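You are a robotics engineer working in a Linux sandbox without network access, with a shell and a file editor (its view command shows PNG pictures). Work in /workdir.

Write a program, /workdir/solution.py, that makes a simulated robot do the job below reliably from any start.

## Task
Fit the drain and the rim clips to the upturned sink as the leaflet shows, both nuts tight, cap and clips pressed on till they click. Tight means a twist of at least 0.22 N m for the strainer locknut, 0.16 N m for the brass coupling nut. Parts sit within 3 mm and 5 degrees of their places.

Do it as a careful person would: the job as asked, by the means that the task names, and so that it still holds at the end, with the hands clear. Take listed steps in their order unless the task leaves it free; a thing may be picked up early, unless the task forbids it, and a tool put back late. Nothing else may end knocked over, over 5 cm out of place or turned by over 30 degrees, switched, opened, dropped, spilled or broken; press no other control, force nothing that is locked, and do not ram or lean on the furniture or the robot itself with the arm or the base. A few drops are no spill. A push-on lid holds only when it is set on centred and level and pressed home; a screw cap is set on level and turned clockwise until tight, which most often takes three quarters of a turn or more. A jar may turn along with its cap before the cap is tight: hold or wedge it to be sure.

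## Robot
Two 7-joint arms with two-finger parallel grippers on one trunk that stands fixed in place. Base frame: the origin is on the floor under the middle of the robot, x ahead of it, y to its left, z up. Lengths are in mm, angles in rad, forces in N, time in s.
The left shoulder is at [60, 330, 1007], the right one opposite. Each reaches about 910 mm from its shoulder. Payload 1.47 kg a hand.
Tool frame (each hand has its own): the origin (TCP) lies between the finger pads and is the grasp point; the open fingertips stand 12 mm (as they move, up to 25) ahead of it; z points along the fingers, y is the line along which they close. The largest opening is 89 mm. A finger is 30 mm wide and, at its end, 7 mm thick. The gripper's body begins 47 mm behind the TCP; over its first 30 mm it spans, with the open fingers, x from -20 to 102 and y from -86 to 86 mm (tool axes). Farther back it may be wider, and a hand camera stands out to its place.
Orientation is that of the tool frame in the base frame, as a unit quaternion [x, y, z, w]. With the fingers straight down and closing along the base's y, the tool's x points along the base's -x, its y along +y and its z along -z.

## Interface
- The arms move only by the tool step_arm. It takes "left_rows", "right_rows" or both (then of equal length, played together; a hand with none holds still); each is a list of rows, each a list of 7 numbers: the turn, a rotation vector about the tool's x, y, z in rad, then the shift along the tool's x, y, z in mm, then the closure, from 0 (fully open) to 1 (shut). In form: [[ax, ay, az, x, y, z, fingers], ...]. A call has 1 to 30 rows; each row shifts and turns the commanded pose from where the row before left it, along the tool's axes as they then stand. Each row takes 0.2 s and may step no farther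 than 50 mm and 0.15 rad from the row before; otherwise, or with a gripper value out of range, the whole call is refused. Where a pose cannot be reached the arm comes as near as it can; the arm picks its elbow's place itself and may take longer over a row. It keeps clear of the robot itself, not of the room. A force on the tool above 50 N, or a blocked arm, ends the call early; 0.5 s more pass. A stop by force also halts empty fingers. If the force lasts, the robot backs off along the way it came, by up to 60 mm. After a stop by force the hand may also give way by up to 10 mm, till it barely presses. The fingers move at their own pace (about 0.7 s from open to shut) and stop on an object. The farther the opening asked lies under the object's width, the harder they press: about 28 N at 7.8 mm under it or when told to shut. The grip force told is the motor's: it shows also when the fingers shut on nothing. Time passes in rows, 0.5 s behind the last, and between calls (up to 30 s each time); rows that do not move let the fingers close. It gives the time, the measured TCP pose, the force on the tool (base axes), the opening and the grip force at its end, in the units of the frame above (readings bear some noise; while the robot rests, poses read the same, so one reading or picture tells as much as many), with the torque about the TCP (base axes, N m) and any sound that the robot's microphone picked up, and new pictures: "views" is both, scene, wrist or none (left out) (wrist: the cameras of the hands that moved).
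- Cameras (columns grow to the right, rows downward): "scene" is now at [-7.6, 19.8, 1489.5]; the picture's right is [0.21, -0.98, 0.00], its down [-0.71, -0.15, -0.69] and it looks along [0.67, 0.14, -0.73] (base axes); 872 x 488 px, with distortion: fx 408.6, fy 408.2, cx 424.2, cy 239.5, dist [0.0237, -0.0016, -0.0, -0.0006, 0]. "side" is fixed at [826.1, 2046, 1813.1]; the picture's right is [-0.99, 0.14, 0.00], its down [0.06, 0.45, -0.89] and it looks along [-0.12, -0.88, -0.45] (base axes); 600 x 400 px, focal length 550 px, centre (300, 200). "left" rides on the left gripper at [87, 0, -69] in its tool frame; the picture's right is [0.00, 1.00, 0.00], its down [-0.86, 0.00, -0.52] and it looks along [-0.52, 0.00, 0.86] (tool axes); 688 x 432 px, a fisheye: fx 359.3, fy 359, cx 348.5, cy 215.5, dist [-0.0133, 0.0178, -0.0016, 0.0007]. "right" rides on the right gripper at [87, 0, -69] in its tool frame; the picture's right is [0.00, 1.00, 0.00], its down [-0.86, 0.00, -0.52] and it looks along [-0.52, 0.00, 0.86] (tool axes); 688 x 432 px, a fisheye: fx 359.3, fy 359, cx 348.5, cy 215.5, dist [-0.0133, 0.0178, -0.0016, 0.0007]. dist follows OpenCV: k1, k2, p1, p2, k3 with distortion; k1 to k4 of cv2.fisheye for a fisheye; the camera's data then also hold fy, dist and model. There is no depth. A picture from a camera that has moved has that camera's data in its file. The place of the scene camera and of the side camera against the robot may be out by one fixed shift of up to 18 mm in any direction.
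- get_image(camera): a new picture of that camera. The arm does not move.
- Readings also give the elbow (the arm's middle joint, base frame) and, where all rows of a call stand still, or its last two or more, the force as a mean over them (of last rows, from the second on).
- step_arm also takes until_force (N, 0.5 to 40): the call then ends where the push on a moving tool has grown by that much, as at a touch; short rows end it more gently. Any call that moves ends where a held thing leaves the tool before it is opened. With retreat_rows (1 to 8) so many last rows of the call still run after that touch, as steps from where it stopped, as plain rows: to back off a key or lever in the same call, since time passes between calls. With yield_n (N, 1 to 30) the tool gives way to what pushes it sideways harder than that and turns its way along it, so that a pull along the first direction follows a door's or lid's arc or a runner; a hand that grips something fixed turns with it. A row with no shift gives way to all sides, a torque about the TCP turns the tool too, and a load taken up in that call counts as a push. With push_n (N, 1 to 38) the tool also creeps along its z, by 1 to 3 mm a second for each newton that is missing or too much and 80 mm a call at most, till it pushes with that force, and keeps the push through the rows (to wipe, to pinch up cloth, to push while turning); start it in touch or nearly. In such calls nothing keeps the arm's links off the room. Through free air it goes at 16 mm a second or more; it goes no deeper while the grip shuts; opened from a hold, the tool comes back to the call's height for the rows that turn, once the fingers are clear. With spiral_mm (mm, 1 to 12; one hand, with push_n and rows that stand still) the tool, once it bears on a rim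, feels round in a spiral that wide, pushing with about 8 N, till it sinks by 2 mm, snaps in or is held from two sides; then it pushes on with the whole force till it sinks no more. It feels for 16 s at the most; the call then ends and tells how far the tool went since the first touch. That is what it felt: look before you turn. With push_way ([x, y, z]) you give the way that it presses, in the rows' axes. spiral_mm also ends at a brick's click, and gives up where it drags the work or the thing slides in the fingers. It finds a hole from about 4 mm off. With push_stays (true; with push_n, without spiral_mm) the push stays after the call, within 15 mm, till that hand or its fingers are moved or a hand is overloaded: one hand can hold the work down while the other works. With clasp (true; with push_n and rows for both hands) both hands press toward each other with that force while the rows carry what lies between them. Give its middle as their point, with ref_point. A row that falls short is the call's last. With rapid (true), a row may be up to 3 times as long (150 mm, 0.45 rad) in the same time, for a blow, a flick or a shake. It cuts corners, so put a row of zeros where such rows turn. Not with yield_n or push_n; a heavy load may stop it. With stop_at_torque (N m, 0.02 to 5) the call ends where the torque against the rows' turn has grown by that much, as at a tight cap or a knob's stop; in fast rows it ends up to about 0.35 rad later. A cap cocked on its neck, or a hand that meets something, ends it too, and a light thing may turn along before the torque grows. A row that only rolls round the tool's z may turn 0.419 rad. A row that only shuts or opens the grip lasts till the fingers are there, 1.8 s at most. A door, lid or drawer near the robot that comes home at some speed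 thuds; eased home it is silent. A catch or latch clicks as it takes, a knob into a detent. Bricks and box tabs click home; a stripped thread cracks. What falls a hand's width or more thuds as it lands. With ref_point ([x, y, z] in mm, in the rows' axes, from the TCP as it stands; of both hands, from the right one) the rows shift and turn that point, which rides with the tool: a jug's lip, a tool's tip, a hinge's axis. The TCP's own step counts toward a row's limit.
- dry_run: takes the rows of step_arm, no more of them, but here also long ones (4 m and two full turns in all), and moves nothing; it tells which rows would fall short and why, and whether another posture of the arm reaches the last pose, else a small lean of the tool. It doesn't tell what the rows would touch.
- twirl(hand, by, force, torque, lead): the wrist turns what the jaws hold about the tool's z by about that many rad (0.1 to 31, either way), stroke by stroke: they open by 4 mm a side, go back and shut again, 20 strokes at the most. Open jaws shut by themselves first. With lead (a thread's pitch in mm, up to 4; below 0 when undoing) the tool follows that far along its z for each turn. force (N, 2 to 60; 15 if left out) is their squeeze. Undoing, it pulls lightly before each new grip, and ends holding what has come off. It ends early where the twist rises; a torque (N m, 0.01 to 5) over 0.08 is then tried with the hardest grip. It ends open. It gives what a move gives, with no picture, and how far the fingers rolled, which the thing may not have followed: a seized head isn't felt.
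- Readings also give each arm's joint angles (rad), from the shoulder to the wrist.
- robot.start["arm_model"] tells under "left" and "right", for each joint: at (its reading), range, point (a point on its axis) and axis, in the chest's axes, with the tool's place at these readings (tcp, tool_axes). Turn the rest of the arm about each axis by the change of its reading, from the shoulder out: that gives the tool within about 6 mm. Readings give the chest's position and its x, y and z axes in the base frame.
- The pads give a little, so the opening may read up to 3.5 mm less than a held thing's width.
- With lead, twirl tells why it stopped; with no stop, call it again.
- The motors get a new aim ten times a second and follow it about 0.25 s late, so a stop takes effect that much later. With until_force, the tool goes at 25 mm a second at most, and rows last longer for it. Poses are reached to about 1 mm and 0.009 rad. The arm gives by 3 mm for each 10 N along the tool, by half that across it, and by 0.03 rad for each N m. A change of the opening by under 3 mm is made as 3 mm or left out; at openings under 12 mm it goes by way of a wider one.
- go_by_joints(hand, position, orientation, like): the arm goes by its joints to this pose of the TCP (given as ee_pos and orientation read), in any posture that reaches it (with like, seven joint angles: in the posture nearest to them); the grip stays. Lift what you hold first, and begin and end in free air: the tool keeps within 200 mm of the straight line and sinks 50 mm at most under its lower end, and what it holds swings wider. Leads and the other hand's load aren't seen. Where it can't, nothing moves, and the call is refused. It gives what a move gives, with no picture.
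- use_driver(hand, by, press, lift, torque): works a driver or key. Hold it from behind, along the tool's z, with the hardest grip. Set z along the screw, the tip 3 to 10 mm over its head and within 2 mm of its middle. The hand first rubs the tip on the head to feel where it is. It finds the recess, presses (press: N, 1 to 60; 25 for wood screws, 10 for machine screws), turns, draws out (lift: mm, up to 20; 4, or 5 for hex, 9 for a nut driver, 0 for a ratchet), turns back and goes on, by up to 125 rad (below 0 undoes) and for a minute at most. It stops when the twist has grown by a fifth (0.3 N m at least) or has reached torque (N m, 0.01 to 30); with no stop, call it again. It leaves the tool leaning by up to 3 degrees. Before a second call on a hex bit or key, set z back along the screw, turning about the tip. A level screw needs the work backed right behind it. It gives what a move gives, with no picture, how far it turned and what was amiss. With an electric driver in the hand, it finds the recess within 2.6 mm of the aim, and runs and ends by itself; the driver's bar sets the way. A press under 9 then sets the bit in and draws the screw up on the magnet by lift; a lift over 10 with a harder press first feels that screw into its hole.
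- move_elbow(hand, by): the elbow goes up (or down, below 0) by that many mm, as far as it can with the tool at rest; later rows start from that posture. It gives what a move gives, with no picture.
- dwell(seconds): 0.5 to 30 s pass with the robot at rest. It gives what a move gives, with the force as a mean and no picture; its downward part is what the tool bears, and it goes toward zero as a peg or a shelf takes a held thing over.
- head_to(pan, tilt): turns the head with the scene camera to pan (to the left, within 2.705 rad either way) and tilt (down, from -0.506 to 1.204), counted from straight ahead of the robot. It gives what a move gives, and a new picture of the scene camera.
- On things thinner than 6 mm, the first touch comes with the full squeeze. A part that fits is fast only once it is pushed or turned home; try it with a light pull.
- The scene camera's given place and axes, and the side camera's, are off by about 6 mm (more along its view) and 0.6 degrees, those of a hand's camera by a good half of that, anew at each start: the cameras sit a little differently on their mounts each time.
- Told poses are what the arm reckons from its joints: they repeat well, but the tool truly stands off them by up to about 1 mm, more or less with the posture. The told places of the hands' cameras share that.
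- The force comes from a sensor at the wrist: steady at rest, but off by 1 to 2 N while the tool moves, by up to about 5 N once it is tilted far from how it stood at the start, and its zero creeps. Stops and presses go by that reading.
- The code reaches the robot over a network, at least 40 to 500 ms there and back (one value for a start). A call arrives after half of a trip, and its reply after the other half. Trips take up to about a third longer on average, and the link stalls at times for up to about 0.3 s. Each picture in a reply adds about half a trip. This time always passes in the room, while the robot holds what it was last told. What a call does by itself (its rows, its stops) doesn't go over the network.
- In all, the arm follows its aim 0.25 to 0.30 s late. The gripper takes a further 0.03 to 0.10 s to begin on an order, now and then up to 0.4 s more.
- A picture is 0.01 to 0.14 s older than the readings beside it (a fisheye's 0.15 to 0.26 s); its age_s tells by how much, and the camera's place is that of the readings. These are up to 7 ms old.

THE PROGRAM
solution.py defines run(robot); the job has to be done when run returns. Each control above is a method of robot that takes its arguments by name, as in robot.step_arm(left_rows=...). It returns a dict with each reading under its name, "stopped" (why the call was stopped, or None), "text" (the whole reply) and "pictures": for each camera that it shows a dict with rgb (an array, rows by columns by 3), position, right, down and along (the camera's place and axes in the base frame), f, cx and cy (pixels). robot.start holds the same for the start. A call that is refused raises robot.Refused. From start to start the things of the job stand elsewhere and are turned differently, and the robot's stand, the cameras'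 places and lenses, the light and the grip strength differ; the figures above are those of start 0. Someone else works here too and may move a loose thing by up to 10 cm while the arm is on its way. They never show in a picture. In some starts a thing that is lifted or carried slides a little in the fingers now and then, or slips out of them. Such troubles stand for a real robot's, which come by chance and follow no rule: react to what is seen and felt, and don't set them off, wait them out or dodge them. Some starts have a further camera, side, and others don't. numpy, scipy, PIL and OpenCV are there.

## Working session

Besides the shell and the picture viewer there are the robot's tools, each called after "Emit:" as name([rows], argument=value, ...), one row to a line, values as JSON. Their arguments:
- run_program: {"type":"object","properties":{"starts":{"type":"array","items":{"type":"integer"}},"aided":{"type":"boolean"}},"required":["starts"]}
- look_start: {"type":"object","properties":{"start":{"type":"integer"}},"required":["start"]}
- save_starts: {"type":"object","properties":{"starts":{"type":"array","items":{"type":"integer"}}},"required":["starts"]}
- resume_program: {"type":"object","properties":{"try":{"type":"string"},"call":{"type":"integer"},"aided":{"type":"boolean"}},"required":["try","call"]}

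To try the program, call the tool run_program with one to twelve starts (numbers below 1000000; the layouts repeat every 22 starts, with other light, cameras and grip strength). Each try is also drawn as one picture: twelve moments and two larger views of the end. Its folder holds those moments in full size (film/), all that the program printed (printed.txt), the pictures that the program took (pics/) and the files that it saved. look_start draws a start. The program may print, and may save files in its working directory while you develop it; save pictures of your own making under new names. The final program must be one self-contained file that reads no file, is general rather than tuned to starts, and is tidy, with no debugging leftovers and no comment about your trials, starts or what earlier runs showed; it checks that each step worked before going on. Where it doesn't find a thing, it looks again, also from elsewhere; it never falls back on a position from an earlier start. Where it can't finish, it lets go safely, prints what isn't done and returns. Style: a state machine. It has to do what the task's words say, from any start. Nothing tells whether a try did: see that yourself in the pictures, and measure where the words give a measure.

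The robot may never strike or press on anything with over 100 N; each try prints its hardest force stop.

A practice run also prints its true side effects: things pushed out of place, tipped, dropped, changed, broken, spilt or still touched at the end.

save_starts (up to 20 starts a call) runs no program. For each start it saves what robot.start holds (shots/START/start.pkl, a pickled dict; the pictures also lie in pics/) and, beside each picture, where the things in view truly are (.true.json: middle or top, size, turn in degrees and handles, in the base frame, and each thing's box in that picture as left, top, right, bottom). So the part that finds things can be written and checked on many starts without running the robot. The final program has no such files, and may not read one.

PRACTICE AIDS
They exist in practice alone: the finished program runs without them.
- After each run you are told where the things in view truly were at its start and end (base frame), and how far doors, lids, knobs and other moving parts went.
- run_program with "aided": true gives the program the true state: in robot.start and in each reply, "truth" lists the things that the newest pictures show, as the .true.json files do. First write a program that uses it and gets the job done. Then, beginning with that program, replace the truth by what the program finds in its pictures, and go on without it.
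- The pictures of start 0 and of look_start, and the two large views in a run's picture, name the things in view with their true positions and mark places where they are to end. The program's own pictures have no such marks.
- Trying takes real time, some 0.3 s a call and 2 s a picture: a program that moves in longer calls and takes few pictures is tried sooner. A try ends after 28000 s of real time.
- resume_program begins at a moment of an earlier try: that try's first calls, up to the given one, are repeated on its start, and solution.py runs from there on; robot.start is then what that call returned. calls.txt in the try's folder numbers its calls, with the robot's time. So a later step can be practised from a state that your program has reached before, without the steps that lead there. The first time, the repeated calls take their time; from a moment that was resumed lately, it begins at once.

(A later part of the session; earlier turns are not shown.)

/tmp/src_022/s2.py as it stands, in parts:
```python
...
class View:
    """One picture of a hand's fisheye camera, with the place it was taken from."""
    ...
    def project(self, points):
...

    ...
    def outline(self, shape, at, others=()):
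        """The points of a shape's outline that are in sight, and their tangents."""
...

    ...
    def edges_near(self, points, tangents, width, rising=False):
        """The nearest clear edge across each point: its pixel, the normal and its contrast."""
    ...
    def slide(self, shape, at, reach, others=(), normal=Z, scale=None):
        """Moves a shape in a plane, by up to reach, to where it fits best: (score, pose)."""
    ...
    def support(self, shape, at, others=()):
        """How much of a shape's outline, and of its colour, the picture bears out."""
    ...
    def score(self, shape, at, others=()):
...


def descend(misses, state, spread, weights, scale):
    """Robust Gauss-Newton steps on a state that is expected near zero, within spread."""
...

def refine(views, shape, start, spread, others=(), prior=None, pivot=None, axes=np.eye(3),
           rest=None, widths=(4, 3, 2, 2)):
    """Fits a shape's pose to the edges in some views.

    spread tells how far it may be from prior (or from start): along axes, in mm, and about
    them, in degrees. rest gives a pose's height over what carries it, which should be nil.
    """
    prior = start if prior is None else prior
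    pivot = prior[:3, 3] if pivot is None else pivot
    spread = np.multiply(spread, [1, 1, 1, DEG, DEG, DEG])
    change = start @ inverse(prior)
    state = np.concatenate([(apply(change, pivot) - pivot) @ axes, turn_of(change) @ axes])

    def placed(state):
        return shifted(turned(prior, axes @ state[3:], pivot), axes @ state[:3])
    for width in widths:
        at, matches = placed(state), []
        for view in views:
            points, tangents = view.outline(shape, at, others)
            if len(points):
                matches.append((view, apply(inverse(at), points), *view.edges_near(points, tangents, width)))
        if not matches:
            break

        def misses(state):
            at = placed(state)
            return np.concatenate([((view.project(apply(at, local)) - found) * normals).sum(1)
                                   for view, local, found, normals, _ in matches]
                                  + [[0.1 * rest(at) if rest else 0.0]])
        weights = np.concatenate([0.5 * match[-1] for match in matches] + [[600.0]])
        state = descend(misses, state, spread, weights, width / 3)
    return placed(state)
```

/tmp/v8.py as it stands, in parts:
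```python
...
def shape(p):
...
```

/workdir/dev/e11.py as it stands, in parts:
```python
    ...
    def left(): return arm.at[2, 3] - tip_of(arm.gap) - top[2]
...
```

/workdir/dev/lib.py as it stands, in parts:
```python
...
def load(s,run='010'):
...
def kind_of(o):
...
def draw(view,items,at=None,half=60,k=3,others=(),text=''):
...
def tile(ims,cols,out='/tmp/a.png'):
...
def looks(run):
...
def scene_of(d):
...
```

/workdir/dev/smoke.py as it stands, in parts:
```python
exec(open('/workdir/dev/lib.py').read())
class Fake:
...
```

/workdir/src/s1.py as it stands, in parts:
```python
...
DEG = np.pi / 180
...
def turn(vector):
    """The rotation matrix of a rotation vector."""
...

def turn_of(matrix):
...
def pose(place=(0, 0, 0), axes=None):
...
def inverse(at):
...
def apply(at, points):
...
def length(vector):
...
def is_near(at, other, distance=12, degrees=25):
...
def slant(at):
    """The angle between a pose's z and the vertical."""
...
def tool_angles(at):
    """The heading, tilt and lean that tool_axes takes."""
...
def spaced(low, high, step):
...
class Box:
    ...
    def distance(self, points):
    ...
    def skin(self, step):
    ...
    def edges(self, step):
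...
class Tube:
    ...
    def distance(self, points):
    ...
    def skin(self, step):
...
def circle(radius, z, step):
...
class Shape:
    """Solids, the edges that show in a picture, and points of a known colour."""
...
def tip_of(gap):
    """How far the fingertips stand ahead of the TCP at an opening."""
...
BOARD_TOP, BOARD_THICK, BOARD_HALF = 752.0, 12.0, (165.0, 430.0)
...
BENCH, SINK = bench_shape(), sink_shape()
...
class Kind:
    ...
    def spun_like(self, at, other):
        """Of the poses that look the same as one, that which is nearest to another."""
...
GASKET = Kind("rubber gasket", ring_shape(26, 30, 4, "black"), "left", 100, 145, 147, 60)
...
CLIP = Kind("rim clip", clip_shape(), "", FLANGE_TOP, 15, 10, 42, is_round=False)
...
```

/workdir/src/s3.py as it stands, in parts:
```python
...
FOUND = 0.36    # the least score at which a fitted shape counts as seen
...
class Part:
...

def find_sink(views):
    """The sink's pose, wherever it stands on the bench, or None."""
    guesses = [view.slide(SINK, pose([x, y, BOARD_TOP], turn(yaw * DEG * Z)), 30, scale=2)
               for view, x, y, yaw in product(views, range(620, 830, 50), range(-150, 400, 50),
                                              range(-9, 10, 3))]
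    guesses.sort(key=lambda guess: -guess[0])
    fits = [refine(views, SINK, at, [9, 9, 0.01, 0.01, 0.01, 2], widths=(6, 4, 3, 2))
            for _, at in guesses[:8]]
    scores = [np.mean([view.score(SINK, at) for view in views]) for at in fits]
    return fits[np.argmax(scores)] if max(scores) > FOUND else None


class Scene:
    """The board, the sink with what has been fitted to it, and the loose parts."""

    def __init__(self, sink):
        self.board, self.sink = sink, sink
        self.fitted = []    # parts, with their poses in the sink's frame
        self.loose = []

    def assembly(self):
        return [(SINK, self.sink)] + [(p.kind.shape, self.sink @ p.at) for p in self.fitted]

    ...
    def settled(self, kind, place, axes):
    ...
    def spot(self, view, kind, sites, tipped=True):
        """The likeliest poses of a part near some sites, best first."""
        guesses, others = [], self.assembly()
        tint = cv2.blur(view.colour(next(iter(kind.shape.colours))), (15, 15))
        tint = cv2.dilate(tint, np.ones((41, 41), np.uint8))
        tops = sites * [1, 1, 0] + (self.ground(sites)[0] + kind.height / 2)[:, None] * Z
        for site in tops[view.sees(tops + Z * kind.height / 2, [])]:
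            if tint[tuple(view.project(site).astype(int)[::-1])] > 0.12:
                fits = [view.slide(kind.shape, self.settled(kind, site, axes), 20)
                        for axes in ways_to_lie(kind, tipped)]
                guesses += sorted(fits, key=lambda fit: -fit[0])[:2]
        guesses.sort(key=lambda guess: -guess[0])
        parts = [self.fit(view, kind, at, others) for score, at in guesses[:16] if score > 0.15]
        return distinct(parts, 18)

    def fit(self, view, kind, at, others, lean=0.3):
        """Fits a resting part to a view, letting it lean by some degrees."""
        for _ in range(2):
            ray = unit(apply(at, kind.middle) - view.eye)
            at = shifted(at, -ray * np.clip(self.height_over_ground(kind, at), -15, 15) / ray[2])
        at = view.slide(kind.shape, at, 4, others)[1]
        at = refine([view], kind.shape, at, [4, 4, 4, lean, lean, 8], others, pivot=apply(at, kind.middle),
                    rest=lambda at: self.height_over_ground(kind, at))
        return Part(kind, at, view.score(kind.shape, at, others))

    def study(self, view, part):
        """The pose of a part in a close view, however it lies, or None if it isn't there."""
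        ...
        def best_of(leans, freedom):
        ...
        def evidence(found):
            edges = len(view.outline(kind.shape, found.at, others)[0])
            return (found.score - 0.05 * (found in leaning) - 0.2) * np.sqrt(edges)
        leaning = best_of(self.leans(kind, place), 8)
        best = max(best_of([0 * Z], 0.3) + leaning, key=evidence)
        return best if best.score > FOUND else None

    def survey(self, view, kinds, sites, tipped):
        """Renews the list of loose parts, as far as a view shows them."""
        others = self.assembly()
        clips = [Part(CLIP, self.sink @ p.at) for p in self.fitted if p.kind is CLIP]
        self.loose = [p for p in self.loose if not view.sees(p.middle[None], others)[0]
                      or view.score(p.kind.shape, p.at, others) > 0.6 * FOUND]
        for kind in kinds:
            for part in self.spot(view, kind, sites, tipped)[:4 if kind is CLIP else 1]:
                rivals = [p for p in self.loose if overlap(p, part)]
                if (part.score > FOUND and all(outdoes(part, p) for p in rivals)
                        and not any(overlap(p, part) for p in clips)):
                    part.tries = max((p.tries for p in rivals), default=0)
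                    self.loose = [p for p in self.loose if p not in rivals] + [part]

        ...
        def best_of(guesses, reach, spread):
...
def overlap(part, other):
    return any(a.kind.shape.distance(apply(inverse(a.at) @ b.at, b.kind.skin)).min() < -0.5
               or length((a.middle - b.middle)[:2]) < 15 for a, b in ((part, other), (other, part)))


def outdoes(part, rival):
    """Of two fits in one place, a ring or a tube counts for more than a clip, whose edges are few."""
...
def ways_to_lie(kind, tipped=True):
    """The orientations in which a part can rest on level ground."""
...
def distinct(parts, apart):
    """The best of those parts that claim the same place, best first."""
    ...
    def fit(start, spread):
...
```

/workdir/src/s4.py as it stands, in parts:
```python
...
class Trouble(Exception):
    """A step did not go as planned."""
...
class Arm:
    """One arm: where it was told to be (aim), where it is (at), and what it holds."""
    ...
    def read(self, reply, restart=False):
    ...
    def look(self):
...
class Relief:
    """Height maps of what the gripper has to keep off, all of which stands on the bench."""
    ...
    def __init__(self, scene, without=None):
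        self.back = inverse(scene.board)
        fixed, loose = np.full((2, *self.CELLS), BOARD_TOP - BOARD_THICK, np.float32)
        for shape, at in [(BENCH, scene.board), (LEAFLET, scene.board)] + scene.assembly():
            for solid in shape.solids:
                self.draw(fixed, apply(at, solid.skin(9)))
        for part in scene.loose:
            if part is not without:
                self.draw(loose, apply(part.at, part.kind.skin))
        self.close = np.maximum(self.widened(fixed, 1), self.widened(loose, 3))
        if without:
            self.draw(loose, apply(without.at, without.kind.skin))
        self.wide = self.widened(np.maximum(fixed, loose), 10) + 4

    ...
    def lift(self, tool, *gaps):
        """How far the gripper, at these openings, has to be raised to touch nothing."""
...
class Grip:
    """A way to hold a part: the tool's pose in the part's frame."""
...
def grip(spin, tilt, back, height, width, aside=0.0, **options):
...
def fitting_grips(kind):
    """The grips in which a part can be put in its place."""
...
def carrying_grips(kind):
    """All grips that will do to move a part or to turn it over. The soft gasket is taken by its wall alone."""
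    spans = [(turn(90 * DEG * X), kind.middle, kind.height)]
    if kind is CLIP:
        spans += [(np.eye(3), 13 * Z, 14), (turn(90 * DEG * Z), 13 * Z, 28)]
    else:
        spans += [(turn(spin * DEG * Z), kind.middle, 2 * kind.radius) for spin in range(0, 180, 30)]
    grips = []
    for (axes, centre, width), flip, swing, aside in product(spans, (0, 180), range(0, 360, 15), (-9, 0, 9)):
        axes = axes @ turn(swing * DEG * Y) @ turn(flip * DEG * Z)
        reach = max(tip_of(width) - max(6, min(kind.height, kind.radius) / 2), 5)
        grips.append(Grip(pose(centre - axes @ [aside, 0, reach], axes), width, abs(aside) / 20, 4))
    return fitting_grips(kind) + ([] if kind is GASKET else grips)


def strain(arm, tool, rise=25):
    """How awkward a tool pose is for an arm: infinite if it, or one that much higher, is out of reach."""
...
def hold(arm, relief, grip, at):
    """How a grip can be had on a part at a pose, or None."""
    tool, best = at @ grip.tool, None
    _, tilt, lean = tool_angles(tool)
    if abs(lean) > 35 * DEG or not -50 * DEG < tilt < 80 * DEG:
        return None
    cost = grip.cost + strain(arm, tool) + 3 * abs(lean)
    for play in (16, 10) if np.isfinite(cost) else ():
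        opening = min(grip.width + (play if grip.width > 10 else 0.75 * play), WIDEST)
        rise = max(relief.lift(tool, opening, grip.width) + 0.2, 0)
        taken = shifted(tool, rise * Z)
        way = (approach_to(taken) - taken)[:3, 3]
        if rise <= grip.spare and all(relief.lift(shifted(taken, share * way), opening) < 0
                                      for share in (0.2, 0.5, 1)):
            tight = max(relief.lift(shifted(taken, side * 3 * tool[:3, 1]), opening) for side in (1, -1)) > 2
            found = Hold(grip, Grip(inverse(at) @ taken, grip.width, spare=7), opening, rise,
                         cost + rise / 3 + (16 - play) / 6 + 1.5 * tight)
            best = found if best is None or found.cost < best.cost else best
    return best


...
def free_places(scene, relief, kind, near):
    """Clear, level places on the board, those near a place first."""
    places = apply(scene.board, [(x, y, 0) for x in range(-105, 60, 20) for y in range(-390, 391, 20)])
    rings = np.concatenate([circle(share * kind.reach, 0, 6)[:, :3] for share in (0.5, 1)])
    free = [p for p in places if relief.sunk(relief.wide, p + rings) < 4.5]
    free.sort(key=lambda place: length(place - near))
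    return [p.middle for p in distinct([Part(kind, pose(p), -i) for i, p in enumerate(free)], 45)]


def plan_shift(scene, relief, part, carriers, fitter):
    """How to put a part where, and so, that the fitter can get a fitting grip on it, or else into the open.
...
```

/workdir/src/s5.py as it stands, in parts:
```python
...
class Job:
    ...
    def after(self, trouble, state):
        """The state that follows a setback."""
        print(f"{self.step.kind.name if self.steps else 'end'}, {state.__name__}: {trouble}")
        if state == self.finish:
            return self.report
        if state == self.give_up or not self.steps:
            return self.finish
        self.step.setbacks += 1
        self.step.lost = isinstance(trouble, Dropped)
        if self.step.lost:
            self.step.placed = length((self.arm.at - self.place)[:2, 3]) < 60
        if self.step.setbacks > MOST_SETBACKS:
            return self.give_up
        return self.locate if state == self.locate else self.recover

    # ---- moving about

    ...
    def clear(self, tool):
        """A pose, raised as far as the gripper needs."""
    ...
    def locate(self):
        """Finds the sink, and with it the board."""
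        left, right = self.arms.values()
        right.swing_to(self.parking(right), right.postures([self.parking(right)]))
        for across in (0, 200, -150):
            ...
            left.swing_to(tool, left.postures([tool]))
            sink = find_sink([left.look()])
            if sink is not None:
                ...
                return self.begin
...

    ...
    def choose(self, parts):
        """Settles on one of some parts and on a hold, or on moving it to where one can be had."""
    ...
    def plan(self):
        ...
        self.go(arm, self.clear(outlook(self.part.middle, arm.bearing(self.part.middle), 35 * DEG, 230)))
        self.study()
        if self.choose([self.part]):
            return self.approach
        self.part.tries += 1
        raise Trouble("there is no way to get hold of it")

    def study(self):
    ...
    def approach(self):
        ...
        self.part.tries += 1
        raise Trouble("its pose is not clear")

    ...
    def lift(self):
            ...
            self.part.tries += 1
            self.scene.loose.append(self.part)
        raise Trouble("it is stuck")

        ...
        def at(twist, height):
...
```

View /tmp/a.png

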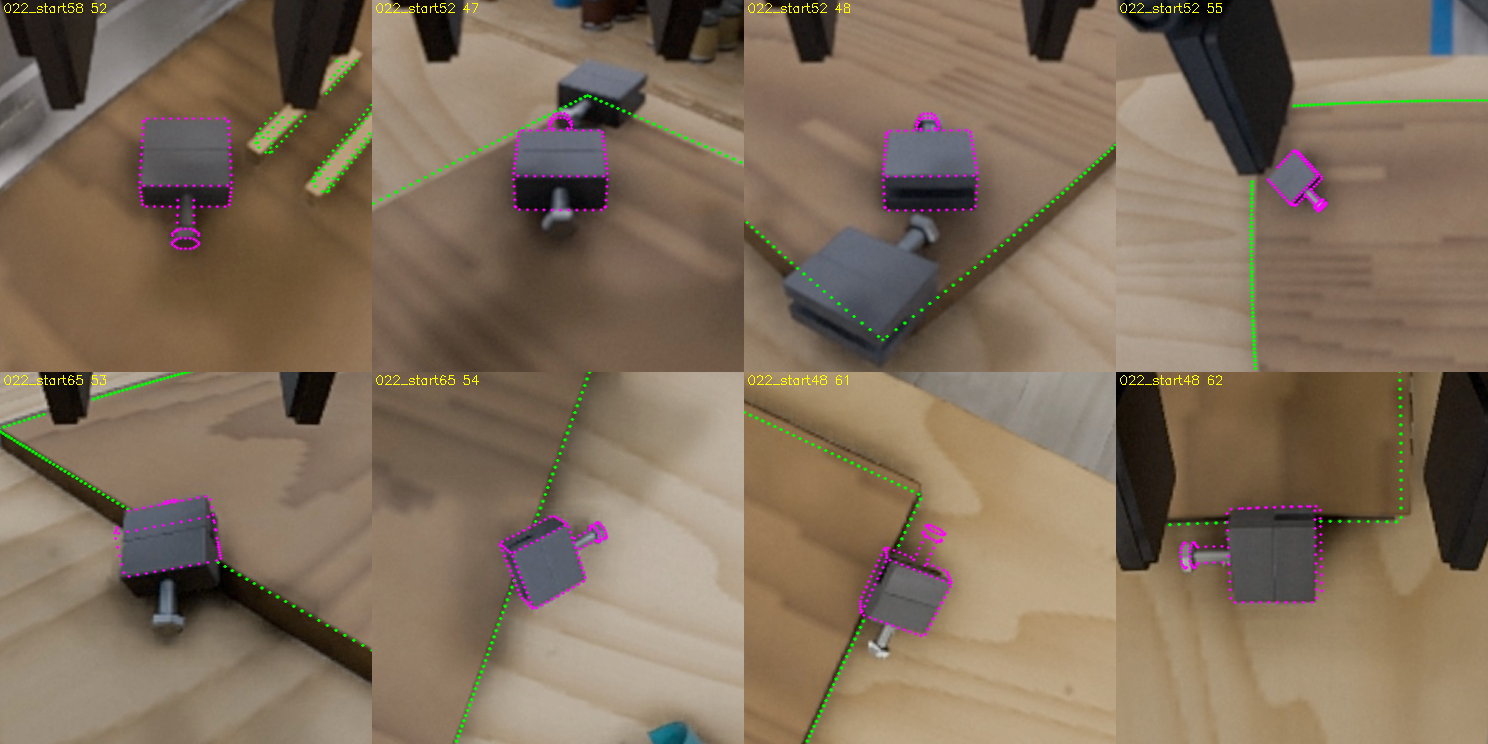

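```bash
cd /workdir; cat > /tmp/t5.py <<'E'
exec(open('dev/lib.py').read())
ims=[]
rails=Shape([],[e for b in BENCH.solids[1:] for e in Box(np.maximum(b.low,[-999,-999,0]),b.high+[0,0,.01]).edges(7)])
for run,cy in (('022_start58',130),('022_start54',80)):
    d=looks(run)[0]; v=d['view']; at=pose([710,cy,752]); print(d['mount'],v.eye,v.score(SINK,at),v.support(SINK,at))
    ims.append(draw(v,[(SINK,at),(rails,at)],at[:3,3],half=250,k=1.5)[50:700])
tile(ims,2)
E
python3 /tmp/t5.py
```

```text
[ 4.87 -2.22 -2.31 -0.01  0.   -0.01] [ 666.65  131.8  1133.36] 0.618043910578254 (0.618043910578254, 1.0)
[ 1.37  0.61 -2.55 -0.   -0.01 -0.01] [ 663.06  129.42 1132.05] 0.6268740393563206 (0.6268740393563206, 1.0)
```

View /tmp/a.png

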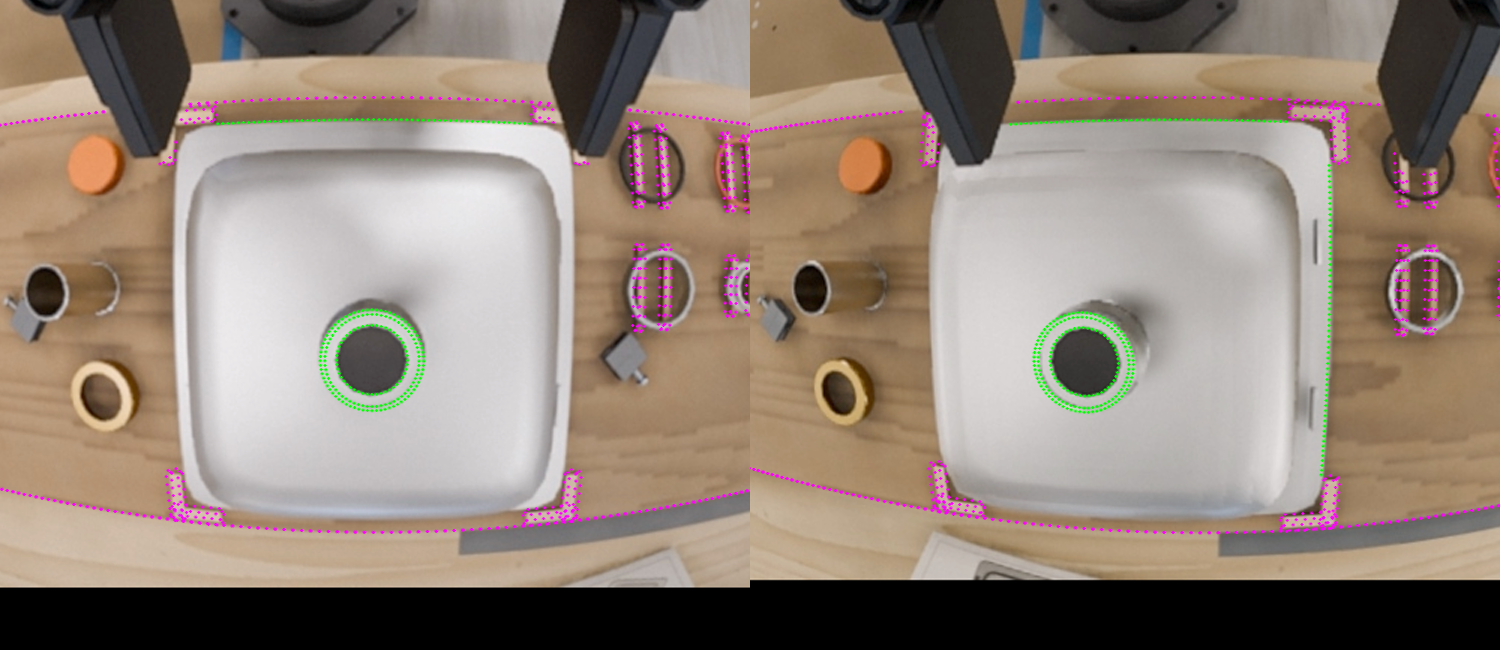

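```bash
cd /workdir; python3 - <<'E'
def sub(f,a,b,n=1):
    s=open(f).read(); assert s.count(a)==n,(f,a,s.count(a)); open(f,'w').write(s.replace(a,b))
s=open('src/s3.py').read()
a=s.index('def find_sink'); b=s.index('class Scene')
s=s[:a]+'''def find_sink(view):
    """The sink's pose, wherever it stands on the bench, or None."""
    places = [np.array([x, y, BOARD_TOP]) for x, y in product(range(620, 830, 50), range(-150, 400, 50))]
    for reach, scale, step in ((30, 2, 3), (9, 1, 1.5), (3, 1, 1.5)):
        guesses = [view.slide(SINK, pose(place, turn(yaw * DEG * Z)), reach, scale=scale)
                   for place, yaw in product(places, spaced(-9, 9, step))]
        guesses = [at for _, at in sorted(guesses, key=lambda guess: -guess[0])[:8]]
        places = [at[:3, 3] for at in guesses]
    fits = [refine(view, SINK, at, [4, 4, 0.01, 0.01, 0.01, 2]) for at in guesses]
    best = max(fits, key=lambda at: view.score(SINK, at))
    return best if view.score(SINK, best) > FOUND else None


'''+s[b:]
s=s.replace('refine([view], ','refine(view, ')
open('src/s3.py','w').write(s)
sub('src/s5.py','find_sink([left.look()])','find_sink(left.look())')
sub('src/s2.py','def refine(views, shape','def refine(view, shape')
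sub('src/s2.py',"Fits a shape's pose to the edges in some views.","Fits a shape's pose to the edges in a view.")
sub('src/s2.py','''        at, matches = placed(state), []
        for view in views:
            points, tangents = view.outline(shape, at, others)
            if len(points):
                matches.append((view, apply(inverse(at), points), *view.edges_near(points, tangents, width)))
        if not matches:
            break

        def misses(state):
            at = placed(state)
            return np.concatenate([((view.project(apply(at, local)) - found) * normals).sum(1)
                                   for view, local, found, normals, _ in matches]
                                  + [[0.1 * rest(at) if rest else 0.0]])
        weights = np.concatenate([0.5 * match[-1] for match in matches] + [[600.0]])
        state = descend(misses, state, spread, weights, width / 3)
''','''        points, tangents = view.outline(shape, placed(state), others)
        if not len(points):
            break
        local = apply(inverse(placed(state)), points)
        found, normals, contrast = view.edges_near(points, tangents, width)

        def misses(state):
            at = placed(state)
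            return np.append(((view.project(apply(at, local)) - found) * normals).sum(1),
                             0.1 * rest(at) if rest else 0.0)
        state = descend(misses, state, spread, np.append(0.5 * contrast, 600), width / 3)
''')
E
grep -n "refine(" src/*.py dev/smoke.py dev/hooks.py | cut -c1-120; grep -n find_sink dev/smoke.py; cat > /tmp/t6.py <<'E'
exec(open('dev/lib.py').read())
for run in sorted(glob.glob('runs/02[02]_start*')+glob.glob('runs/018_start*')):
    try: d=pickle.load(open(run+'/looks.pkl','rb'))[0]
    except Exception as e: continue
    d['pic']['rgb']=cv2.imdecode(d['pic']['rgb'],1); v=View(d['pic'],d['tool'],d['gap'],d['mount']); t=time.time()
    at=find_sink(v); c=[o['centre'] for o in d['truth'] if 'bar sink' in o['name']][0]
    print(run[5:],at[:2,3]-c[:2],'%.2f sc %.2f %.1fs'%(turn_of(at)[2]/DEG,v.score(SINK,at),time.time()-t))
E
python3 /tmp/t6.py
```

```text
src/s2.py:199:def refine(view, shape, start, spread, others=(), prior=None, pivot=None, axes=np.eye(3),
src/s3.py:30:    fits = [refine(view, SINK, at, [4, 4, 0.01, 0.01, 0.01, 2]) for at in guesses]
src/s3.py:94:        at = refine(view, kind.shape, at, [4, 4, 4, lean, lean, 8], others, pivot=apply(at, kind.middle),
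src/s3.py:142:                at = refine(view, shape, at, spread, [*self.assembly(), *others], before, pivot, widths=wi
src/s3.py:161:            poses = [refine(view, kind.shape, start, spread, others, prior, apply(prior, kind.middle))
src/s3.py:207:        at = refine(view, kind.shape, start, spread, prior=expected, pivot=pads, axes=axes)
34:    find_sink=lambda v: TS.sink
018_start1 [-1.3   0.01] 0.18 sc 0.71 2.2s
018_start13 [1.12 1.84] 0.11 sc 0.73 2.2s
018_start18 [-1.91 -0.64] 0.04 sc 0.69 2.1s
018_start2 [1.24 0.01] 0.17 sc 0.68 2.1s
018_start27 [-0.8  -0.79] -0.05 sc 0.77 2.1s
018_start35 [ 0.45 -0.92] -0.01 sc 0.73 2.1s
018_start4 [-0.15  0.14] -0.04 sc 0.71 1.9s
018_start40 [-0.27  0.38] 0.01 sc 0.65 1.9s
018_start5 [0.05 0.33] -0.05 sc 0.76 1.8s
018_start7 [-0.82  2.1 ] 0.06 sc 0.72 1.9s
018_start8 [-0.49 -0.19] -0.17 sc 0.74 2.0s
018_start9 [1.09 0.16] -0.01 sc 0.72 2.1s
020_start44 [-0.01 -0.4 ] 0.08 sc 0.74 2.2s
020_start46 [-0.37  0.06] 0.02 sc 0.69 2.2s
020_start47 [-0.54  1.11] 0.01 sc 0.74 2.2s
020_start48 [-0.45 -0.1 ] 0.19 sc 0.77 2.3s
020_start49 [ 0.42 -1.15] -0.11 sc 0.71 2.2s
020_start50 [-0.68  0.06] 0.06 sc 0.69 2.3s
020_start52 [-0.73  0.5 ] 0.07 sc 0.74 2.2s
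020_start53 [-1.31 -0.02] 0.21 sc 0.74 2.3s
020_start54 [0.29 0.48] -0.02 sc 0.74 2.2s
020_start55 [-1.66  1.39] 0.04 sc 0.74 2.3s
020_start56 [1.11 0.64] -0.11 sc 0.70 2.3s
020_start59 [-2.07 -1.48] -0.08 sc 0.73 2.1s
022_start47 [-1.32  0.5 ] -0.00 sc 0.75 2.0s
022_start48 [-1.27  0.06] 0.04 sc 0.72 2.2s
022_start52 [-0.87  0.23] 0.10 sc 0.75 2.2s
022_start54 [0.12 1.  ] -0.09 sc 0.73 2.2s
022_start56 [1.19 0.82] -0.10 sc 0.69 2.2s
022_start58 [0.45 0.13] 0.09 sc 0.64 2.3s
022_start59 [-0.43 -0.58] -0.10 sc 0.75 2.2s
022_start60 [0.62 0.06] -0.20 sc 0.77 2.3s
022_start61 [-0.94  1.6 ] 0.02 sc 0.74 2.2s
022_start63 [ 0.04 -0.47] -0.08 sc 0.72 2.3s
022_start64 [0.54 0.45] 0.16 sc 0.65 2.2s
022_start65 [-2.08  0.47] 0.02 sc 0.75 2.2s
```

```bash
cd /workdir; sed -i 's/return best if view.score(SINK, best) > FOUND else None/return best if view.score(SINK, best) > FOUND + 0.1 else None/' src/s3.py; cat > /tmp/t7.py <<'E'
exec(open('dev/lib.py').read())
import multiprocessing as mp
cv2.setNumThreads(1)
D=pickle.load(open('/tmp/clipset.pkl','rb'))
def one(i):
    d=dict(D[i]); d['pic']=dict(d['pic'],rgb=cv2.imdecode(d['pic']['rgb'],1)); v=View(d['pic'],d['tool'],d['gap'],d['mount'])
    S=scene_of(d); 
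    if d['run']=='022_start58': S.board=pose([710,130,752])
    m=apply(d['part'],CLIP.middle); p=min(S.loose,key=lambda p:length(p.middle-m)); p.at=d['part']; t=time.time()
    r=S.study(v,p); o=d['true']
    return i,None if r is None else (r.at,r.score,r.middle-o['centre'],slant(r.at)/DEG-o['tilt']),length(m-o['centre']),time.time()-t
if __name__=='__main__':
    with mp.Pool(2) as P: R=P.map(one,range(len(D)),4)
    pickle.dump(R,open('/tmp/clipres.pkl','wb')); bad=0
    for i,r,e0,t in R:
        if r is None or length(r[2])>3.5 or abs(r[3])>8:
            bad+=1; print(i,D[i]['run'],D[i]['n'],D[i]['state'],'prior err %.0f'%e0,r and ('%.2f'%r[1],r[2],'%.0f'%r[3]),D[i]['true']['tilt'])
    print('bad',bad,'of',len(R),'mean score',np.mean([r[1][1] for r in R if r[1]]),'min',np.sort([r[1][1] for r in R if r[1]])[:8],'time',np.mean([r[3] for r in R]))
E
OMP_NUM_THREADS=1 timeout 570 python3 /tmp/t7.py
```

```text
6 020_start44 58 approach prior err 1 ('0.70', array([-0.01,  3.18,  3.73]), '7') 90
15 020_start48 56 approach prior err 1 ('0.76', array([-0.6 ,  2.95,  2.85]), '6') 90
48 022_start48 62 approach prior err 18 ('0.63', array([-2.32, -1.42,  5.51]), '0') 90
56 022_start52 47 approach prior err 1 ('0.56', array([-11.82, -11.71,  -0.52]), '-0') 90
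65 022_start54 53 approach prior err 18 ('0.53', array([-3.67,  0.52,  3.25]), '16') 74
bad 5 of 103 mean score 0.6842495911587176 min [0.49 0.52 0.52 0.53 0.53 0.54 0.54 0.55] time 3.3908306163491555
```

```bash
cd /workdir; cat > /tmp/t8.py <<'E'
exec(open('dev/lib.py').read())
arms={h:Arm(FakeRobot,h) for h in('left','right')}
def rep(run,n,hand):
    L=looks(run); d=L[n]; S=scene_of(d); m=apply(d['part'],CLIP.middle); p=min(S.loose,key=lambda p:length(p.middle-m)); p.at=d['part']
    r=S.study(d['view'],p); p.at=r.at
    print(run,n,d['state'],p.middle,r.score,'loose',[q.middle for q in S.loose],'true',[o['centre'] for o in d['truth'] if kind_of(o) is CLIP and o['centre'][2]<770])
    print(np.round(p.at[:3,:3],2).tolist())
    rel=Relief(S,p); arm=arms[hand]
    for g in fitting_grips(CLIP):
        T=p.at@g.tool; print('  fit grip',tool_angles(T)/DEG,'strain',strain(arm,T),'lift',[round(rel.lift(T,o,28),1) for o in (44,38)],hold(arm,rel,g,p.at) is not None)
    H=[h for h in (hold(arm,rel,g,p.at) for g in carrying_grips(CLIP)) if h]; print('  carrying holds',len(H),[(np.round(tool_angles(p.at@h.grip.tool)/DEG).tolist(),h.grip.width,round(h.cost,1)) for h in sorted(H,key=lambda h:h.cost)[:6]])
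    t=time.time(); w=plan_shift(S,rel,p,[arm],arm); print('  shift',w and (tool_angles(p.at@w[1].grip.tool)/DEG,w[2][:3,3]),time.time()-t)
L=looks('022_start52'); print([(d['n'],d['state']) for d in L[54:60]])
rep('022_start52',[d['n'] for d in L[54:] if d['state']=='plan'][0],'right')
rep('022_start65',54,'left')
rep('022_start48',64,'left')
E
python3 /tmp/t8.py; grep -A12 "^1385 search" runs/022_start52/printed.txt | cut -c1-200
```

```text
[(54, 'approach'), (55, 'search'), (56, 'plan'), (57, 'plan'), (58, 'search'), (59, 'plan')]
022_start52 56 plan [ 605.66 -309.4   758.44] 0.7053562043131455 loose [array([646.05, 460.1 , 758.49]), array([702.94, 451.5 , 758.49]), array([ 606.35, -308.76,  758.48]), array([ 605.66, -309.4 ,  758.44])] true [[647.0, 461.0, 759.0], [704.0, 452.0, 759.0], [558.0, -338.0, 759.0], [605.0, -309.0, 759.0]]
[[-0.7, 0.0, 0.72], [0.72, 0.0, 0.7], [-0.0, 1.0, -0.0]]
  fit grip [-135.72  150.03    0.  ] strain inf lift [271.9, 271.9] False
  fit grip [ 44.28 -30.03  -0.  ] strain 0.23394976802739992 lift [12.5, 12.5] False
  carrying holds 0 []
  shift None 0.4766960144042969
022_start65 54 plan [729.45 574.07 751.7 ] 0.8071825024202295 loose [array([ 499.68, -144.84,  753.91]), array([729.45, 574.07, 751.7 ])] true [[731.0, 574.0, 752.0]]
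[[-0.75, 0.02, -0.66], [-0.59, 0.45, 0.67], [0.31, 0.89, -0.33]]
  fit grip [-51.83 170.28 -18.17] strain inf lift [289.2, 289.2] False
  fit grip [128.17 -50.28  18.17] strain inf lift [31.3, 31.3] False
  carrying holds 0 []
  shift None 0.4447023868560791
022_start48 64 plan [592.28 570.58 752.44] 0.7713161715145088 loose [array([592.28, 570.58, 752.44])] true [[594.0, 571.0, 753.0]]
[[-0.02, 0.02, 1.0], [0.88, 0.48, 0.01], [-0.48, 0.88, -0.03]]
  fit grip [-178.68  151.68   28.85] strain inf lift [257.0, 257.0] False
  fit grip [  1.32 -31.68 -28.85] strain inf lift [6.3, 5.3] False
  carrying holds 14 [([91.0, 1.0, 1.0], np.float64(42.0), np.float64(1.1)), ([91.0, 16.0, 1.0], np.float64(42.0), np.float64(1.1)), ([91.0, 31.0, 1.0], np.float64(42.0), np.float64(1.1)), ([91.0, 46.0, 1.0], np.float64(42.0), np.float64(1.1)), ([91.0, -29.0, 1.0], np.float64(42.0), np.float64(1.5)), ([91.0, -14.0, 1.0], np.float64(42.0), np.float64(1.7))]
  shift (array([ 90.52, -28.86,   1.47]), array([586.19, 530.29, 758.5 ])) 0.7502479553222656
1385 search
   look 55 r [ 615.  -190.8 1025.2] 0/31/0 q [-0.2 -0.3  0.5  0.5]
   survey rim cl [646.1 460.1] 0.72; rim cl [702.9 451.5] 0.71; rim cl [ 606.4 -308.8] 0.74
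   survey rim cl [646.1 460.1] 0.72; rim cl [702.9 451.5] 0.71; rim cl [ 606.4 -308.8] 0.74; rim cl [ 595.  -320.2] 0.77
1392 plan
   look 56 r [ 520.2 -321.9  877.1] 1/35/0 q [-0.3 -0.6 -0.1  0.5]
   study rim clip [ 605.7 -309.3  758.5] sl 90 sc 0.71 err [ 0.7 -0.3 -0.5] tilt 90
!! rim clip, plan: there is no way to get hold of it
1424 recover
1428 plan
   look 57 r [ 530.3 -312.2  877.7] 2/35/0 q [-0.2 -0.6 -0.1  0.5]
   study rim clip [ 605.7 -309.4  758.4] sl 90 sc 0.63 err [ 0.7 -0.4 -0.6] tilt 90
!! rim clip, plan: there is no way to get hold of it
```

```bash
cd /workdir; python3 - <<'E'
def sub(f,a,b,n=1):
    s=open(f).read(); assert s.count(a)==n,(f,a,s.count(a)); open(f,'w').write(s.replace(a,b))
sub('src/s3.py','''            edges = len(view.outline(kind.shape, found.at, others)[0])
            return (found.score - 0.05 * (found in leaning) - 0.2) * np.sqrt(edges)
        leaning = best_of(self.leans(kind, place), 8)
        best = max(best_of([0 * Z], 0.3) + leaning, key=evidence)
''','''            edges = len(view.outline(kind.shape, found.at, others)[0])
            as_before = is_near(part.at, kind.spun_like(found.at, part.at), 4, 12)
            return (found.score - 0.05 * (found in leaning) + 0.05 * as_before - 0.2) * np.sqrt(edges)
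        leans = self.leans(kind, place)
        leaning = best_of(leans, 8) + ([self.fit(view, kind, part.at, others, 8)] if leans else [])
        best = max([self.fit(view, kind, part.at, others)] + best_of([0 * Z], 0.3) + leaning, key=evidence)
''')
E
OMP_NUM_THREADS=1 timeout 570 python3 /tmp/t7.py
```

```text
48 022_start48 62 approach prior err 18 ('0.63', array([-2.32, -1.42,  5.51]), '0') 90
65 022_start54 53 approach prior err 18 ('0.53', array([-3.67,  0.52,  3.25]), '16') 74
bad 2 of 103 mean score 0.6831419402799035 min [0.49 0.51 0.52 0.52 0.53 0.53 0.54 0.54] time 3.4734357861639227
```

```bash
cd /workdir; python3 - <<'E'
def sub(f,a,b,n=1):
    s=open(f).read(); assert s.count(a)==n,(f,a,s.count(a)); open(f,'w').write(s.replace(a,b))
sub('src/s3.py','''    return any(a.kind.shape.distance(apply(inverse(a.at) @ b.at, b.kind.skin)).min() < -0.5
               or length((a.middle - b.middle)[:2]) < 15 for a, b in ((part, other), (other, part)))
''','''    def intrudes(one, into):
        points = np.vstack([one.kind.skin, one.kind.skin.mean(0)])
        return into.kind.shape.distance(apply(inverse(into.at) @ one.at, points)).min() < -0.5
    return length((part.middle - other.middle)[:2]) < 15 or intrudes(part, other) or intrudes(other, part)
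''')
sub('src/s3.py','''        clips = [Part(CLIP, self.sink @ p.at) for p in self.fitted if p.kind is CLIP]
''','')
sub('src/s3.py','''                if (part.score > FOUND and all(outdoes(part, p) for p in rivals)
                        and not any(overlap(p, part) for p in clips)):
''','''                if part.score > FOUND and all(outdoes(part, p) for p in rivals):
''')
sub('src/s3.py','''        return distinct(parts, 18)
''','''        return distinct([part for part in parts if not self.is_assembly(part)], 18)

    def is_assembly(self, part):
        """Whether a find is only the drain or a fitted clip, taken for something else."""
        from_drain = np.linalg.norm(apply(inverse(self.sink) @ part.at, part.kind.skin)[:, :2], axis=1).min()
        return (part.kind is not GASKET and from_drain < 32) or any(
            overlap(part, Part(CLIP, self.sink @ p.at)) for p in self.fitted if p.kind is CLIP)
''')
sub('src/s3.py','''        self.loose = []

''','''        self.loose = []
        self.spoilt = []    # tool poses in which fetching a part has failed

''')
sub('src/s4.py','''        self.back = inverse(scene.board)
''','''        self.back, self.spoilt = inverse(scene.board), scene.spoilt
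''')
sub('src/s4.py','''    if abs(lean) > 35 * DEG or not -50 * DEG < tilt < 80 * DEG:
        return None
''','''    if (abs(lean) > 35 * DEG or not -50 * DEG < tilt < 80 * DEG
            or any(is_near(tool, other, 8, 20) for other in relief.spoilt)):
        return None
''')
sub('src/s4.py','''    grips = []
    for (axes, centre, width), flip, swing, aside in product(spans, (0, 180), range(0, 360, 15), (-9, 0, 9)):
        axes = axes @ turn(swing * DEG * Y) @ turn(flip * DEG * Z)
        reach = max(tip_of(width) - max(6, min(kind.height, kind.radius) / 2), 5)
        grips.append(Grip(pose(centre - axes @ [aside, 0, reach], axes), width, abs(aside) / 20, 4))
''','''    grips, depth = [], min(kind.height, kind.radius) / 2
    for (axes, centre, width), flip, swing, aside in product(spans, (0, 180), range(0, 360, 15), (-9, 0, 9)):
        axes = axes @ turn(swing * DEG * Y) @ turn(flip * DEG * Z)
        reach = max(tip_of(width) - max(depth, 6), 5)
        grips.append(Grip(pose(centre - axes @ [aside, 0, reach], axes), width, abs(aside) / 20, max(depth, 4)))
''')
sub('src/s4.py','circle(share * kind.reach, 0, 6)[:, :3] for share in (0.5, 1)])','circle(share * max(kind.reach, 30), 0, 6)[:, :3] for share in (0.3, 0.65, 1)])')
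sub('src/s5.py','''            self.step.placed = length((self.arm.at - self.place)[:2, 3]) < 60
''','''            self.step.placed = length((self.arm.at - self.place)[:2, 3]) < 60
        elif state in (self.plan, self.approach, self.grasp, self.lift):
            self.part.tries += 1
            if state != self.plan:
                self.scene.spoilt.append(self.part.at @ self.hold.wish.tool)
''')
sub('src/s5.py','''        self.study()
        if self.choose([self.part]):
            return self.approach
        self.part.tries += 1
''','''        self.study()
        self.scene.spoilt.clear()
        if self.choose([self.part]):
            return self.approach
''')
sub('src/s5.py','''        self.part.tries += 1
        raise Trouble("its pose is not clear")''','''        raise Trouble("its pose is not clear")''')
sub('src/s5.py','''            self.part.tries += 1
            self.scene.loose.append(self.part)
        raise Trouble("it is stuck")''','''            self.scene.loose.append(self.part)
        raise Trouble("it is stuck")''')
E
python3 /tmp/t8.py 2>&1 | grep -E "carrying|shift" | cut -c1-250; for s in 56 64; do awk '/ wind_nut/{f=1} f{print} /coupling nut fitted/{exit}' runs/022_start$s/printed.txt | cut -c1-170 | head -40; done
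```

```text
  carrying holds 0 []
  shift None 0.5769381523132324
  carrying holds 8 [([45.0, -4.0, -20.0], np.float64(42.0), np.float64(3.5)), ([45.0, -4.0, -20.0], np.float64(42.0), np.float64(3.7)), ([45.0, 11.0, -20.0], np.float64(42.0), np.float64(3.9)), ([45.0, -4.0, -20.0], np.float64(42.0), np.float64(4.6))
  shift (array([ 44.69,  -4.47, -20.25]), array([639.38, 479.39, 758.5 ])) 0.4934670925140381
  carrying holds 28 [([91.0, 0.0, 1.0], np.float64(42.0), np.float64(1.1)), ([91.0, 15.0, 1.0], np.float64(42.0), np.float64(1.1)), ([91.0, 30.0, 1.0], np.float64(42.0), np.float64(1.1)), ([91.0, 45.0, 1.0], np.float64(42.0), np.float64(1.1)), ([91.0
  shift None 1.2575271129608154
439 wind_nut
   feel left 0.0 [697.2  84.3 912.7] f [-1.6 -1.1 -0.1]  
   shut 54.60000000000001 54.2 [-2.5 -1.1 -0.5] [ 0.9 -1.7  1.7  2.1]
   shut 54.60000000000001 54.9 [-1.4 -0.9  1.3] [-1.6  0.6  1.1  1.3]
   shut 54.60000000000001 54.9 [-1.5 -2.4  1.4] [-1.6  0.6  1.1  1.2]
   not there [-0.5 -2.1  3.5] [ 1.4  1.6 -1.6  1.3  0.6  1.1  1.2]
!! coupling nut, wind_nut: it is not tight yet
489 recover
492 inspect
   look 29 l [675.2  93.3 956.3] -20/60/0 q [-0.1 -0.  -0.5  0.1]
   on_place coupling nut [710.3  82.3 902.7] sl 2 sc 0.73 err [-0.7  0.3  1.7] tilt 0
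495 wind_nut
   feel left 0.0 [699.5  86.5 912.4] f [-1.6 -1.2  0.1]  
   shut 54.60000000000001 54.9 [ 0.5 -0.3 -0.1] [-1.6  0.6  1.1  1.2]
   shut 54.60000000000001 54.9 [-0.2 -0.8  2.6] [-1.6  0.6  1.1  1.2]
   not there [0.8 0.9 3.7] [ 1.4  1.6 -1.6  1.3  0.6  1.1  1.2]
!! coupling nut, wind_nut: it is not tight yet
531 recover
534 inspect
   look 30 l [675.5  92.4 957. ] -20/60/0 q [-0.1 -0.  -0.5  0.1]
   on_place coupling nut [709.6  81.8 900.4] sl 0 sc 0.73 err [ 0.6 -0.2  0.4] tilt 0
537 wind_nut
   feel left 0.0 [699.6  84.9 910.1] f [-1.2 -1.2 -0.1]  
   shut 54.60000000000001 54.9 [ 0.1 -0.1  0.7] [-1.6  0.6  1.1  1.3]
   shut 54.60000000000001 54.9 [ 0.   0.1 -1.4] [-1.6  0.6  1.1  1.2]
   shut 54.60000000000001 53.9 [ 0.2  0.7 -0.5] [-1.6  0.6  1.1  1.2]
   shut 54.60000000000001 53.9 [0.5 0.6 1.3] [-1.6  0.6  1.1  1.2]
   shut 54.60000000000001 54.9 [-0.5  0.3 -0. ] [-1.6  0.6  1.1  1.2]
   shut 54.60000000000001 54.9 [-0.5 -0.3  0.3] [-1.6  0.6  1.1  1.2]
   shut 54.60000000000001 54.9 [ 0.2  0.3 -0.2] [-1.6  0.6  1.1  1.3]
   > 614.3  stopped in row 19 (left hand): the torque grew by the amount asked; the commanded pose is now the measured one
   shut 54.60000000000001 54.9 [0.3 0.1 0.5] [-0.6  0.7 -0.4 -0. ]
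   > 619.8  stopped in row 3 (left hand): the torque grew by the amount asked; the commanded pose is now the measured one
624 inspect
   look 31 l [674.   94.1 956.2] -20/60/0 q [-0.1 -0.1 -0.5  0.1]
   on_place coupling nut [708.3  81.3 894.9] sl 1 sc 0.64 err [ 0.3  0.3 -0.1] tilt 0
coupling nut fitted
477 wind_nut
   feel left 0.0 [696.2 131.7 915.1] f [ 0.3 -0.8 -0.4]  
   not there [-3.1 -2.  -0.6] [-1.8 -1.3  1.8  1.4  0.2  1.   1.4]
!! coupling nut, wind_nut: it is not tight yet
491 recover
494 inspect
   look 30 l [674.3 140.  956.4] -15/60/0 q [ 2.2 -0.5 -0.6  0.7]
   on_place coupling nut [710.3 130.6 905.7] sl 4 sc 0.60 err [-0.7  0.6  1.7] tilt 0
496 wind_nut
   feel left 0.0 [699.7 134.2 914.7] f [ 0.3 -0.9 -0.5]  
   shut 54.60000000000001 54.7 [ 1.1  0.5 -0.4] [1.8 0.2 1.  1.4]
   > 508.8 ['left hand out of reach, approached as far as the arm can: row 17 (row 17: joint 1 at its end (1 is at the shoulder); short by 1.0 mm and 0.07 rad)'] 
   shut 54.60000000000001 54.4 [-0.3  0.9 -0.1] [1.9 0.  0.9 1.5]
   shut 54.60000000000001 54.7 [-0.4 -0.2  0. ] [1.4 0.8 1.1 1.2]
   shut 54.60000000000001 54.7 [-0.8 -0.8  0.4] [1.5 0.7 1.1 1.2]
   shut 54.60000000000001 54.4 [-0.1 -0.1 -0.2] [1.5 0.8 1.1 1.2]
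   shut 54.60000000000001 54.7 [-0.3 -0.4  0.8] [1.5 0.7 1.1 1.2]
   shut 54.60000000000001 54.1 [ 0.1 -0.3 -0.8] [1.5 0.8 1.1 1.2]
   shut 54.60000000000001 54.7 [-0.2 -0.5 -0.1] [1.5 0.7 1.1 1.2]
   shut 54.60000000000001 54.1 [-0.   0.1  0.7] [1.5 0.8 1.1 1.2]
   shut 54.60000000000001 54.7 [ 0.2 -0.3  0.8] [1.4 0.8 1.1 1.2]
   shut 54.60000000000001 54.4 [-0.   0.2  0.2] [1.5 0.7 1.1 1.2]
   > 610.7  stopped in row 6 (left hand): the torque grew by the amount asked; the commanded pose is now the measured one
   shut 54.60000000000001 54.7 [ 0.4 -0.4 -0.2] [ 1.7  2.1  0.4 -0.7]
   > 615.4  stopped in row 3 (left hand): the torque grew by the amount asked; the commanded pose is now the measured one
620 inspect
   look 31 l [673.  139.6 956.9] -15/60/0 q [ 1.5  2.3  0.9 -1.1]
   on_place coupling nut [710.2 129.7 896.9] sl 3 sc 0.58 err [-0.8 -0.3  1.9] tilt 0
coupling nut fitted
```

```bash
cd /workdir; cat >> /tmp/t8.py <<'E'
d=looks('022_start48')[64]; S=scene_of(d); p=S.loose[0]; p.at=S.study(d['view'],p).at; rel=Relief(S,p); arm=arms['left']
print([np.round(q[:2]).tolist() for q in free_places(S,rel,CLIP,apply(S.board,[-70,270,0]))])
H=sorted([h for h in (hold(arm,rel,g,p.at) for g in carrying_grips(CLIP)) if h],key=lambda h:h.cost)
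print([(np.round(tool_angles(p.at@h.grip.tool)/DEG).tolist(),h.grip.width,round(h.rise,1)) for h in H[:12]])
place=free_places(S,rel,CLIP,apply(S.board,[-70,270,0]))[0]
for ax in ways_to_lie(CLIP)[12:20]:
    at=S.settled(CLIP,place,ax); print([ (np.round(tool_angles(at@h.grip.tool)/DEG).tolist(), round(rel.lift(at@h.grip.tool,52,42),1)) for h in H[:4]])
E
sed -i 's/^rep(/#rep(/' /tmp/t8.py; python3 /tmp/t8.py
```

```text
[(54, 'approach'), (55, 'search'), (56, 'plan'), (57, 'plan'), (58, 'search'), (59, 'plan')]
[[644.0, 500.0], [744.0, 400.0], [704.0, 500.0], [765.0, 340.0], [764.0, 460.0], [764.0, 520.0], [645.0, -60.0], [705.0, -60.0], [765.0, -60.0], [605.0, -100.0], [665.0, -120.0], [725.0, -120.0], [625.0, -160.0], [765.0, -160.0], [685.0, -180.0], [645.0, -220.0], [725.0, -220.0], [605.0, -260.0], [685.0, -260.0], [765.0, -260.0]]
[([91.0, 0.0, 1.0], np.float64(42.0), 0), ([91.0, 15.0, 1.0], np.float64(42.0), 0), ([91.0, 30.0, 1.0], np.float64(42.0), 0), ([91.0, 45.0, 1.0], np.float64(42.0), 0), ([91.0, -30.0, 1.0], np.float64(42.0), 2.3), ([91.0, 60.0, 1.0], np.float64(42.0), 1.4), ([91.0, -15.0, 1.0], np.float64(42.0), 1.8), ([91.0, -30.0, 1.0], np.float64(42.0), 2.4), ([-89.0, -15.0, -1.0], np.float64(42.0), 0), ([-89.0, 45.0, -1.0], np.float64(42.0), 0), ([-89.0, -0.0, -1.0], np.float64(42.0), 0), ([91.0, -15.0, 1.0], np.float64(42.0), 5.0)]
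[([-0.0, -150.0, -0.0], 267.1), ([-0.0, -135.0, -0.0], 235.8), ([-0.0, -120.0, -0.0], 188.4), ([-0.0, -105.0, -0.0], 133.5)]
[([90.0, 120.0, -0.0], 197.8), ([90.0, 135.0, -0.0], 223.7), ([90.0, 150.0, -0.0], 250.7), ([90.0, 165.0, -0.0], 269.1)]
[([15.0, -150.0, -0.0], 267.1), ([15.0, -135.0, -0.0], 235.8), ([15.0, -120.0, -0.0], 188.4), ([15.0, -105.0, -0.0], 133.5)]
[([105.0, 120.0, -0.0], 197.8), ([105.0, 135.0, -0.0], 223.7), ([105.0, 150.0, -0.0], 250.7), ([105.0, 165.0, -0.0], 274.1)]
[([30.0, -150.0, -0.0], 267.1), ([30.0, -135.0, -0.0], 230.9), ([30.0, -120.0, -0.0], 176.4), ([30.0, -105.0, -0.0], 133.5)]
[([120.0, 120.0, -0.0], 165.4), ([120.0, 135.0, -0.0], 223.7), ([120.0, 150.0, -0.0], 258.7), ([120.0, 165.0, -0.0], 267.9)]
[([45.0, -150.0, -0.0], 267.1), ([45.0, -135.0, -0.0], 223.8), ([45.0, -120.0, -0.0], 176.4), ([45.0, -105.0, -0.0], 133.5)]
[([135.0, 120.0, -0.0], 165.4), ([135.0, 135.0, -0.0], 215.7), ([135.0, 150.0, -0.0], 258.7), ([135.0, 165.0, -0.0], 274.1)]
```

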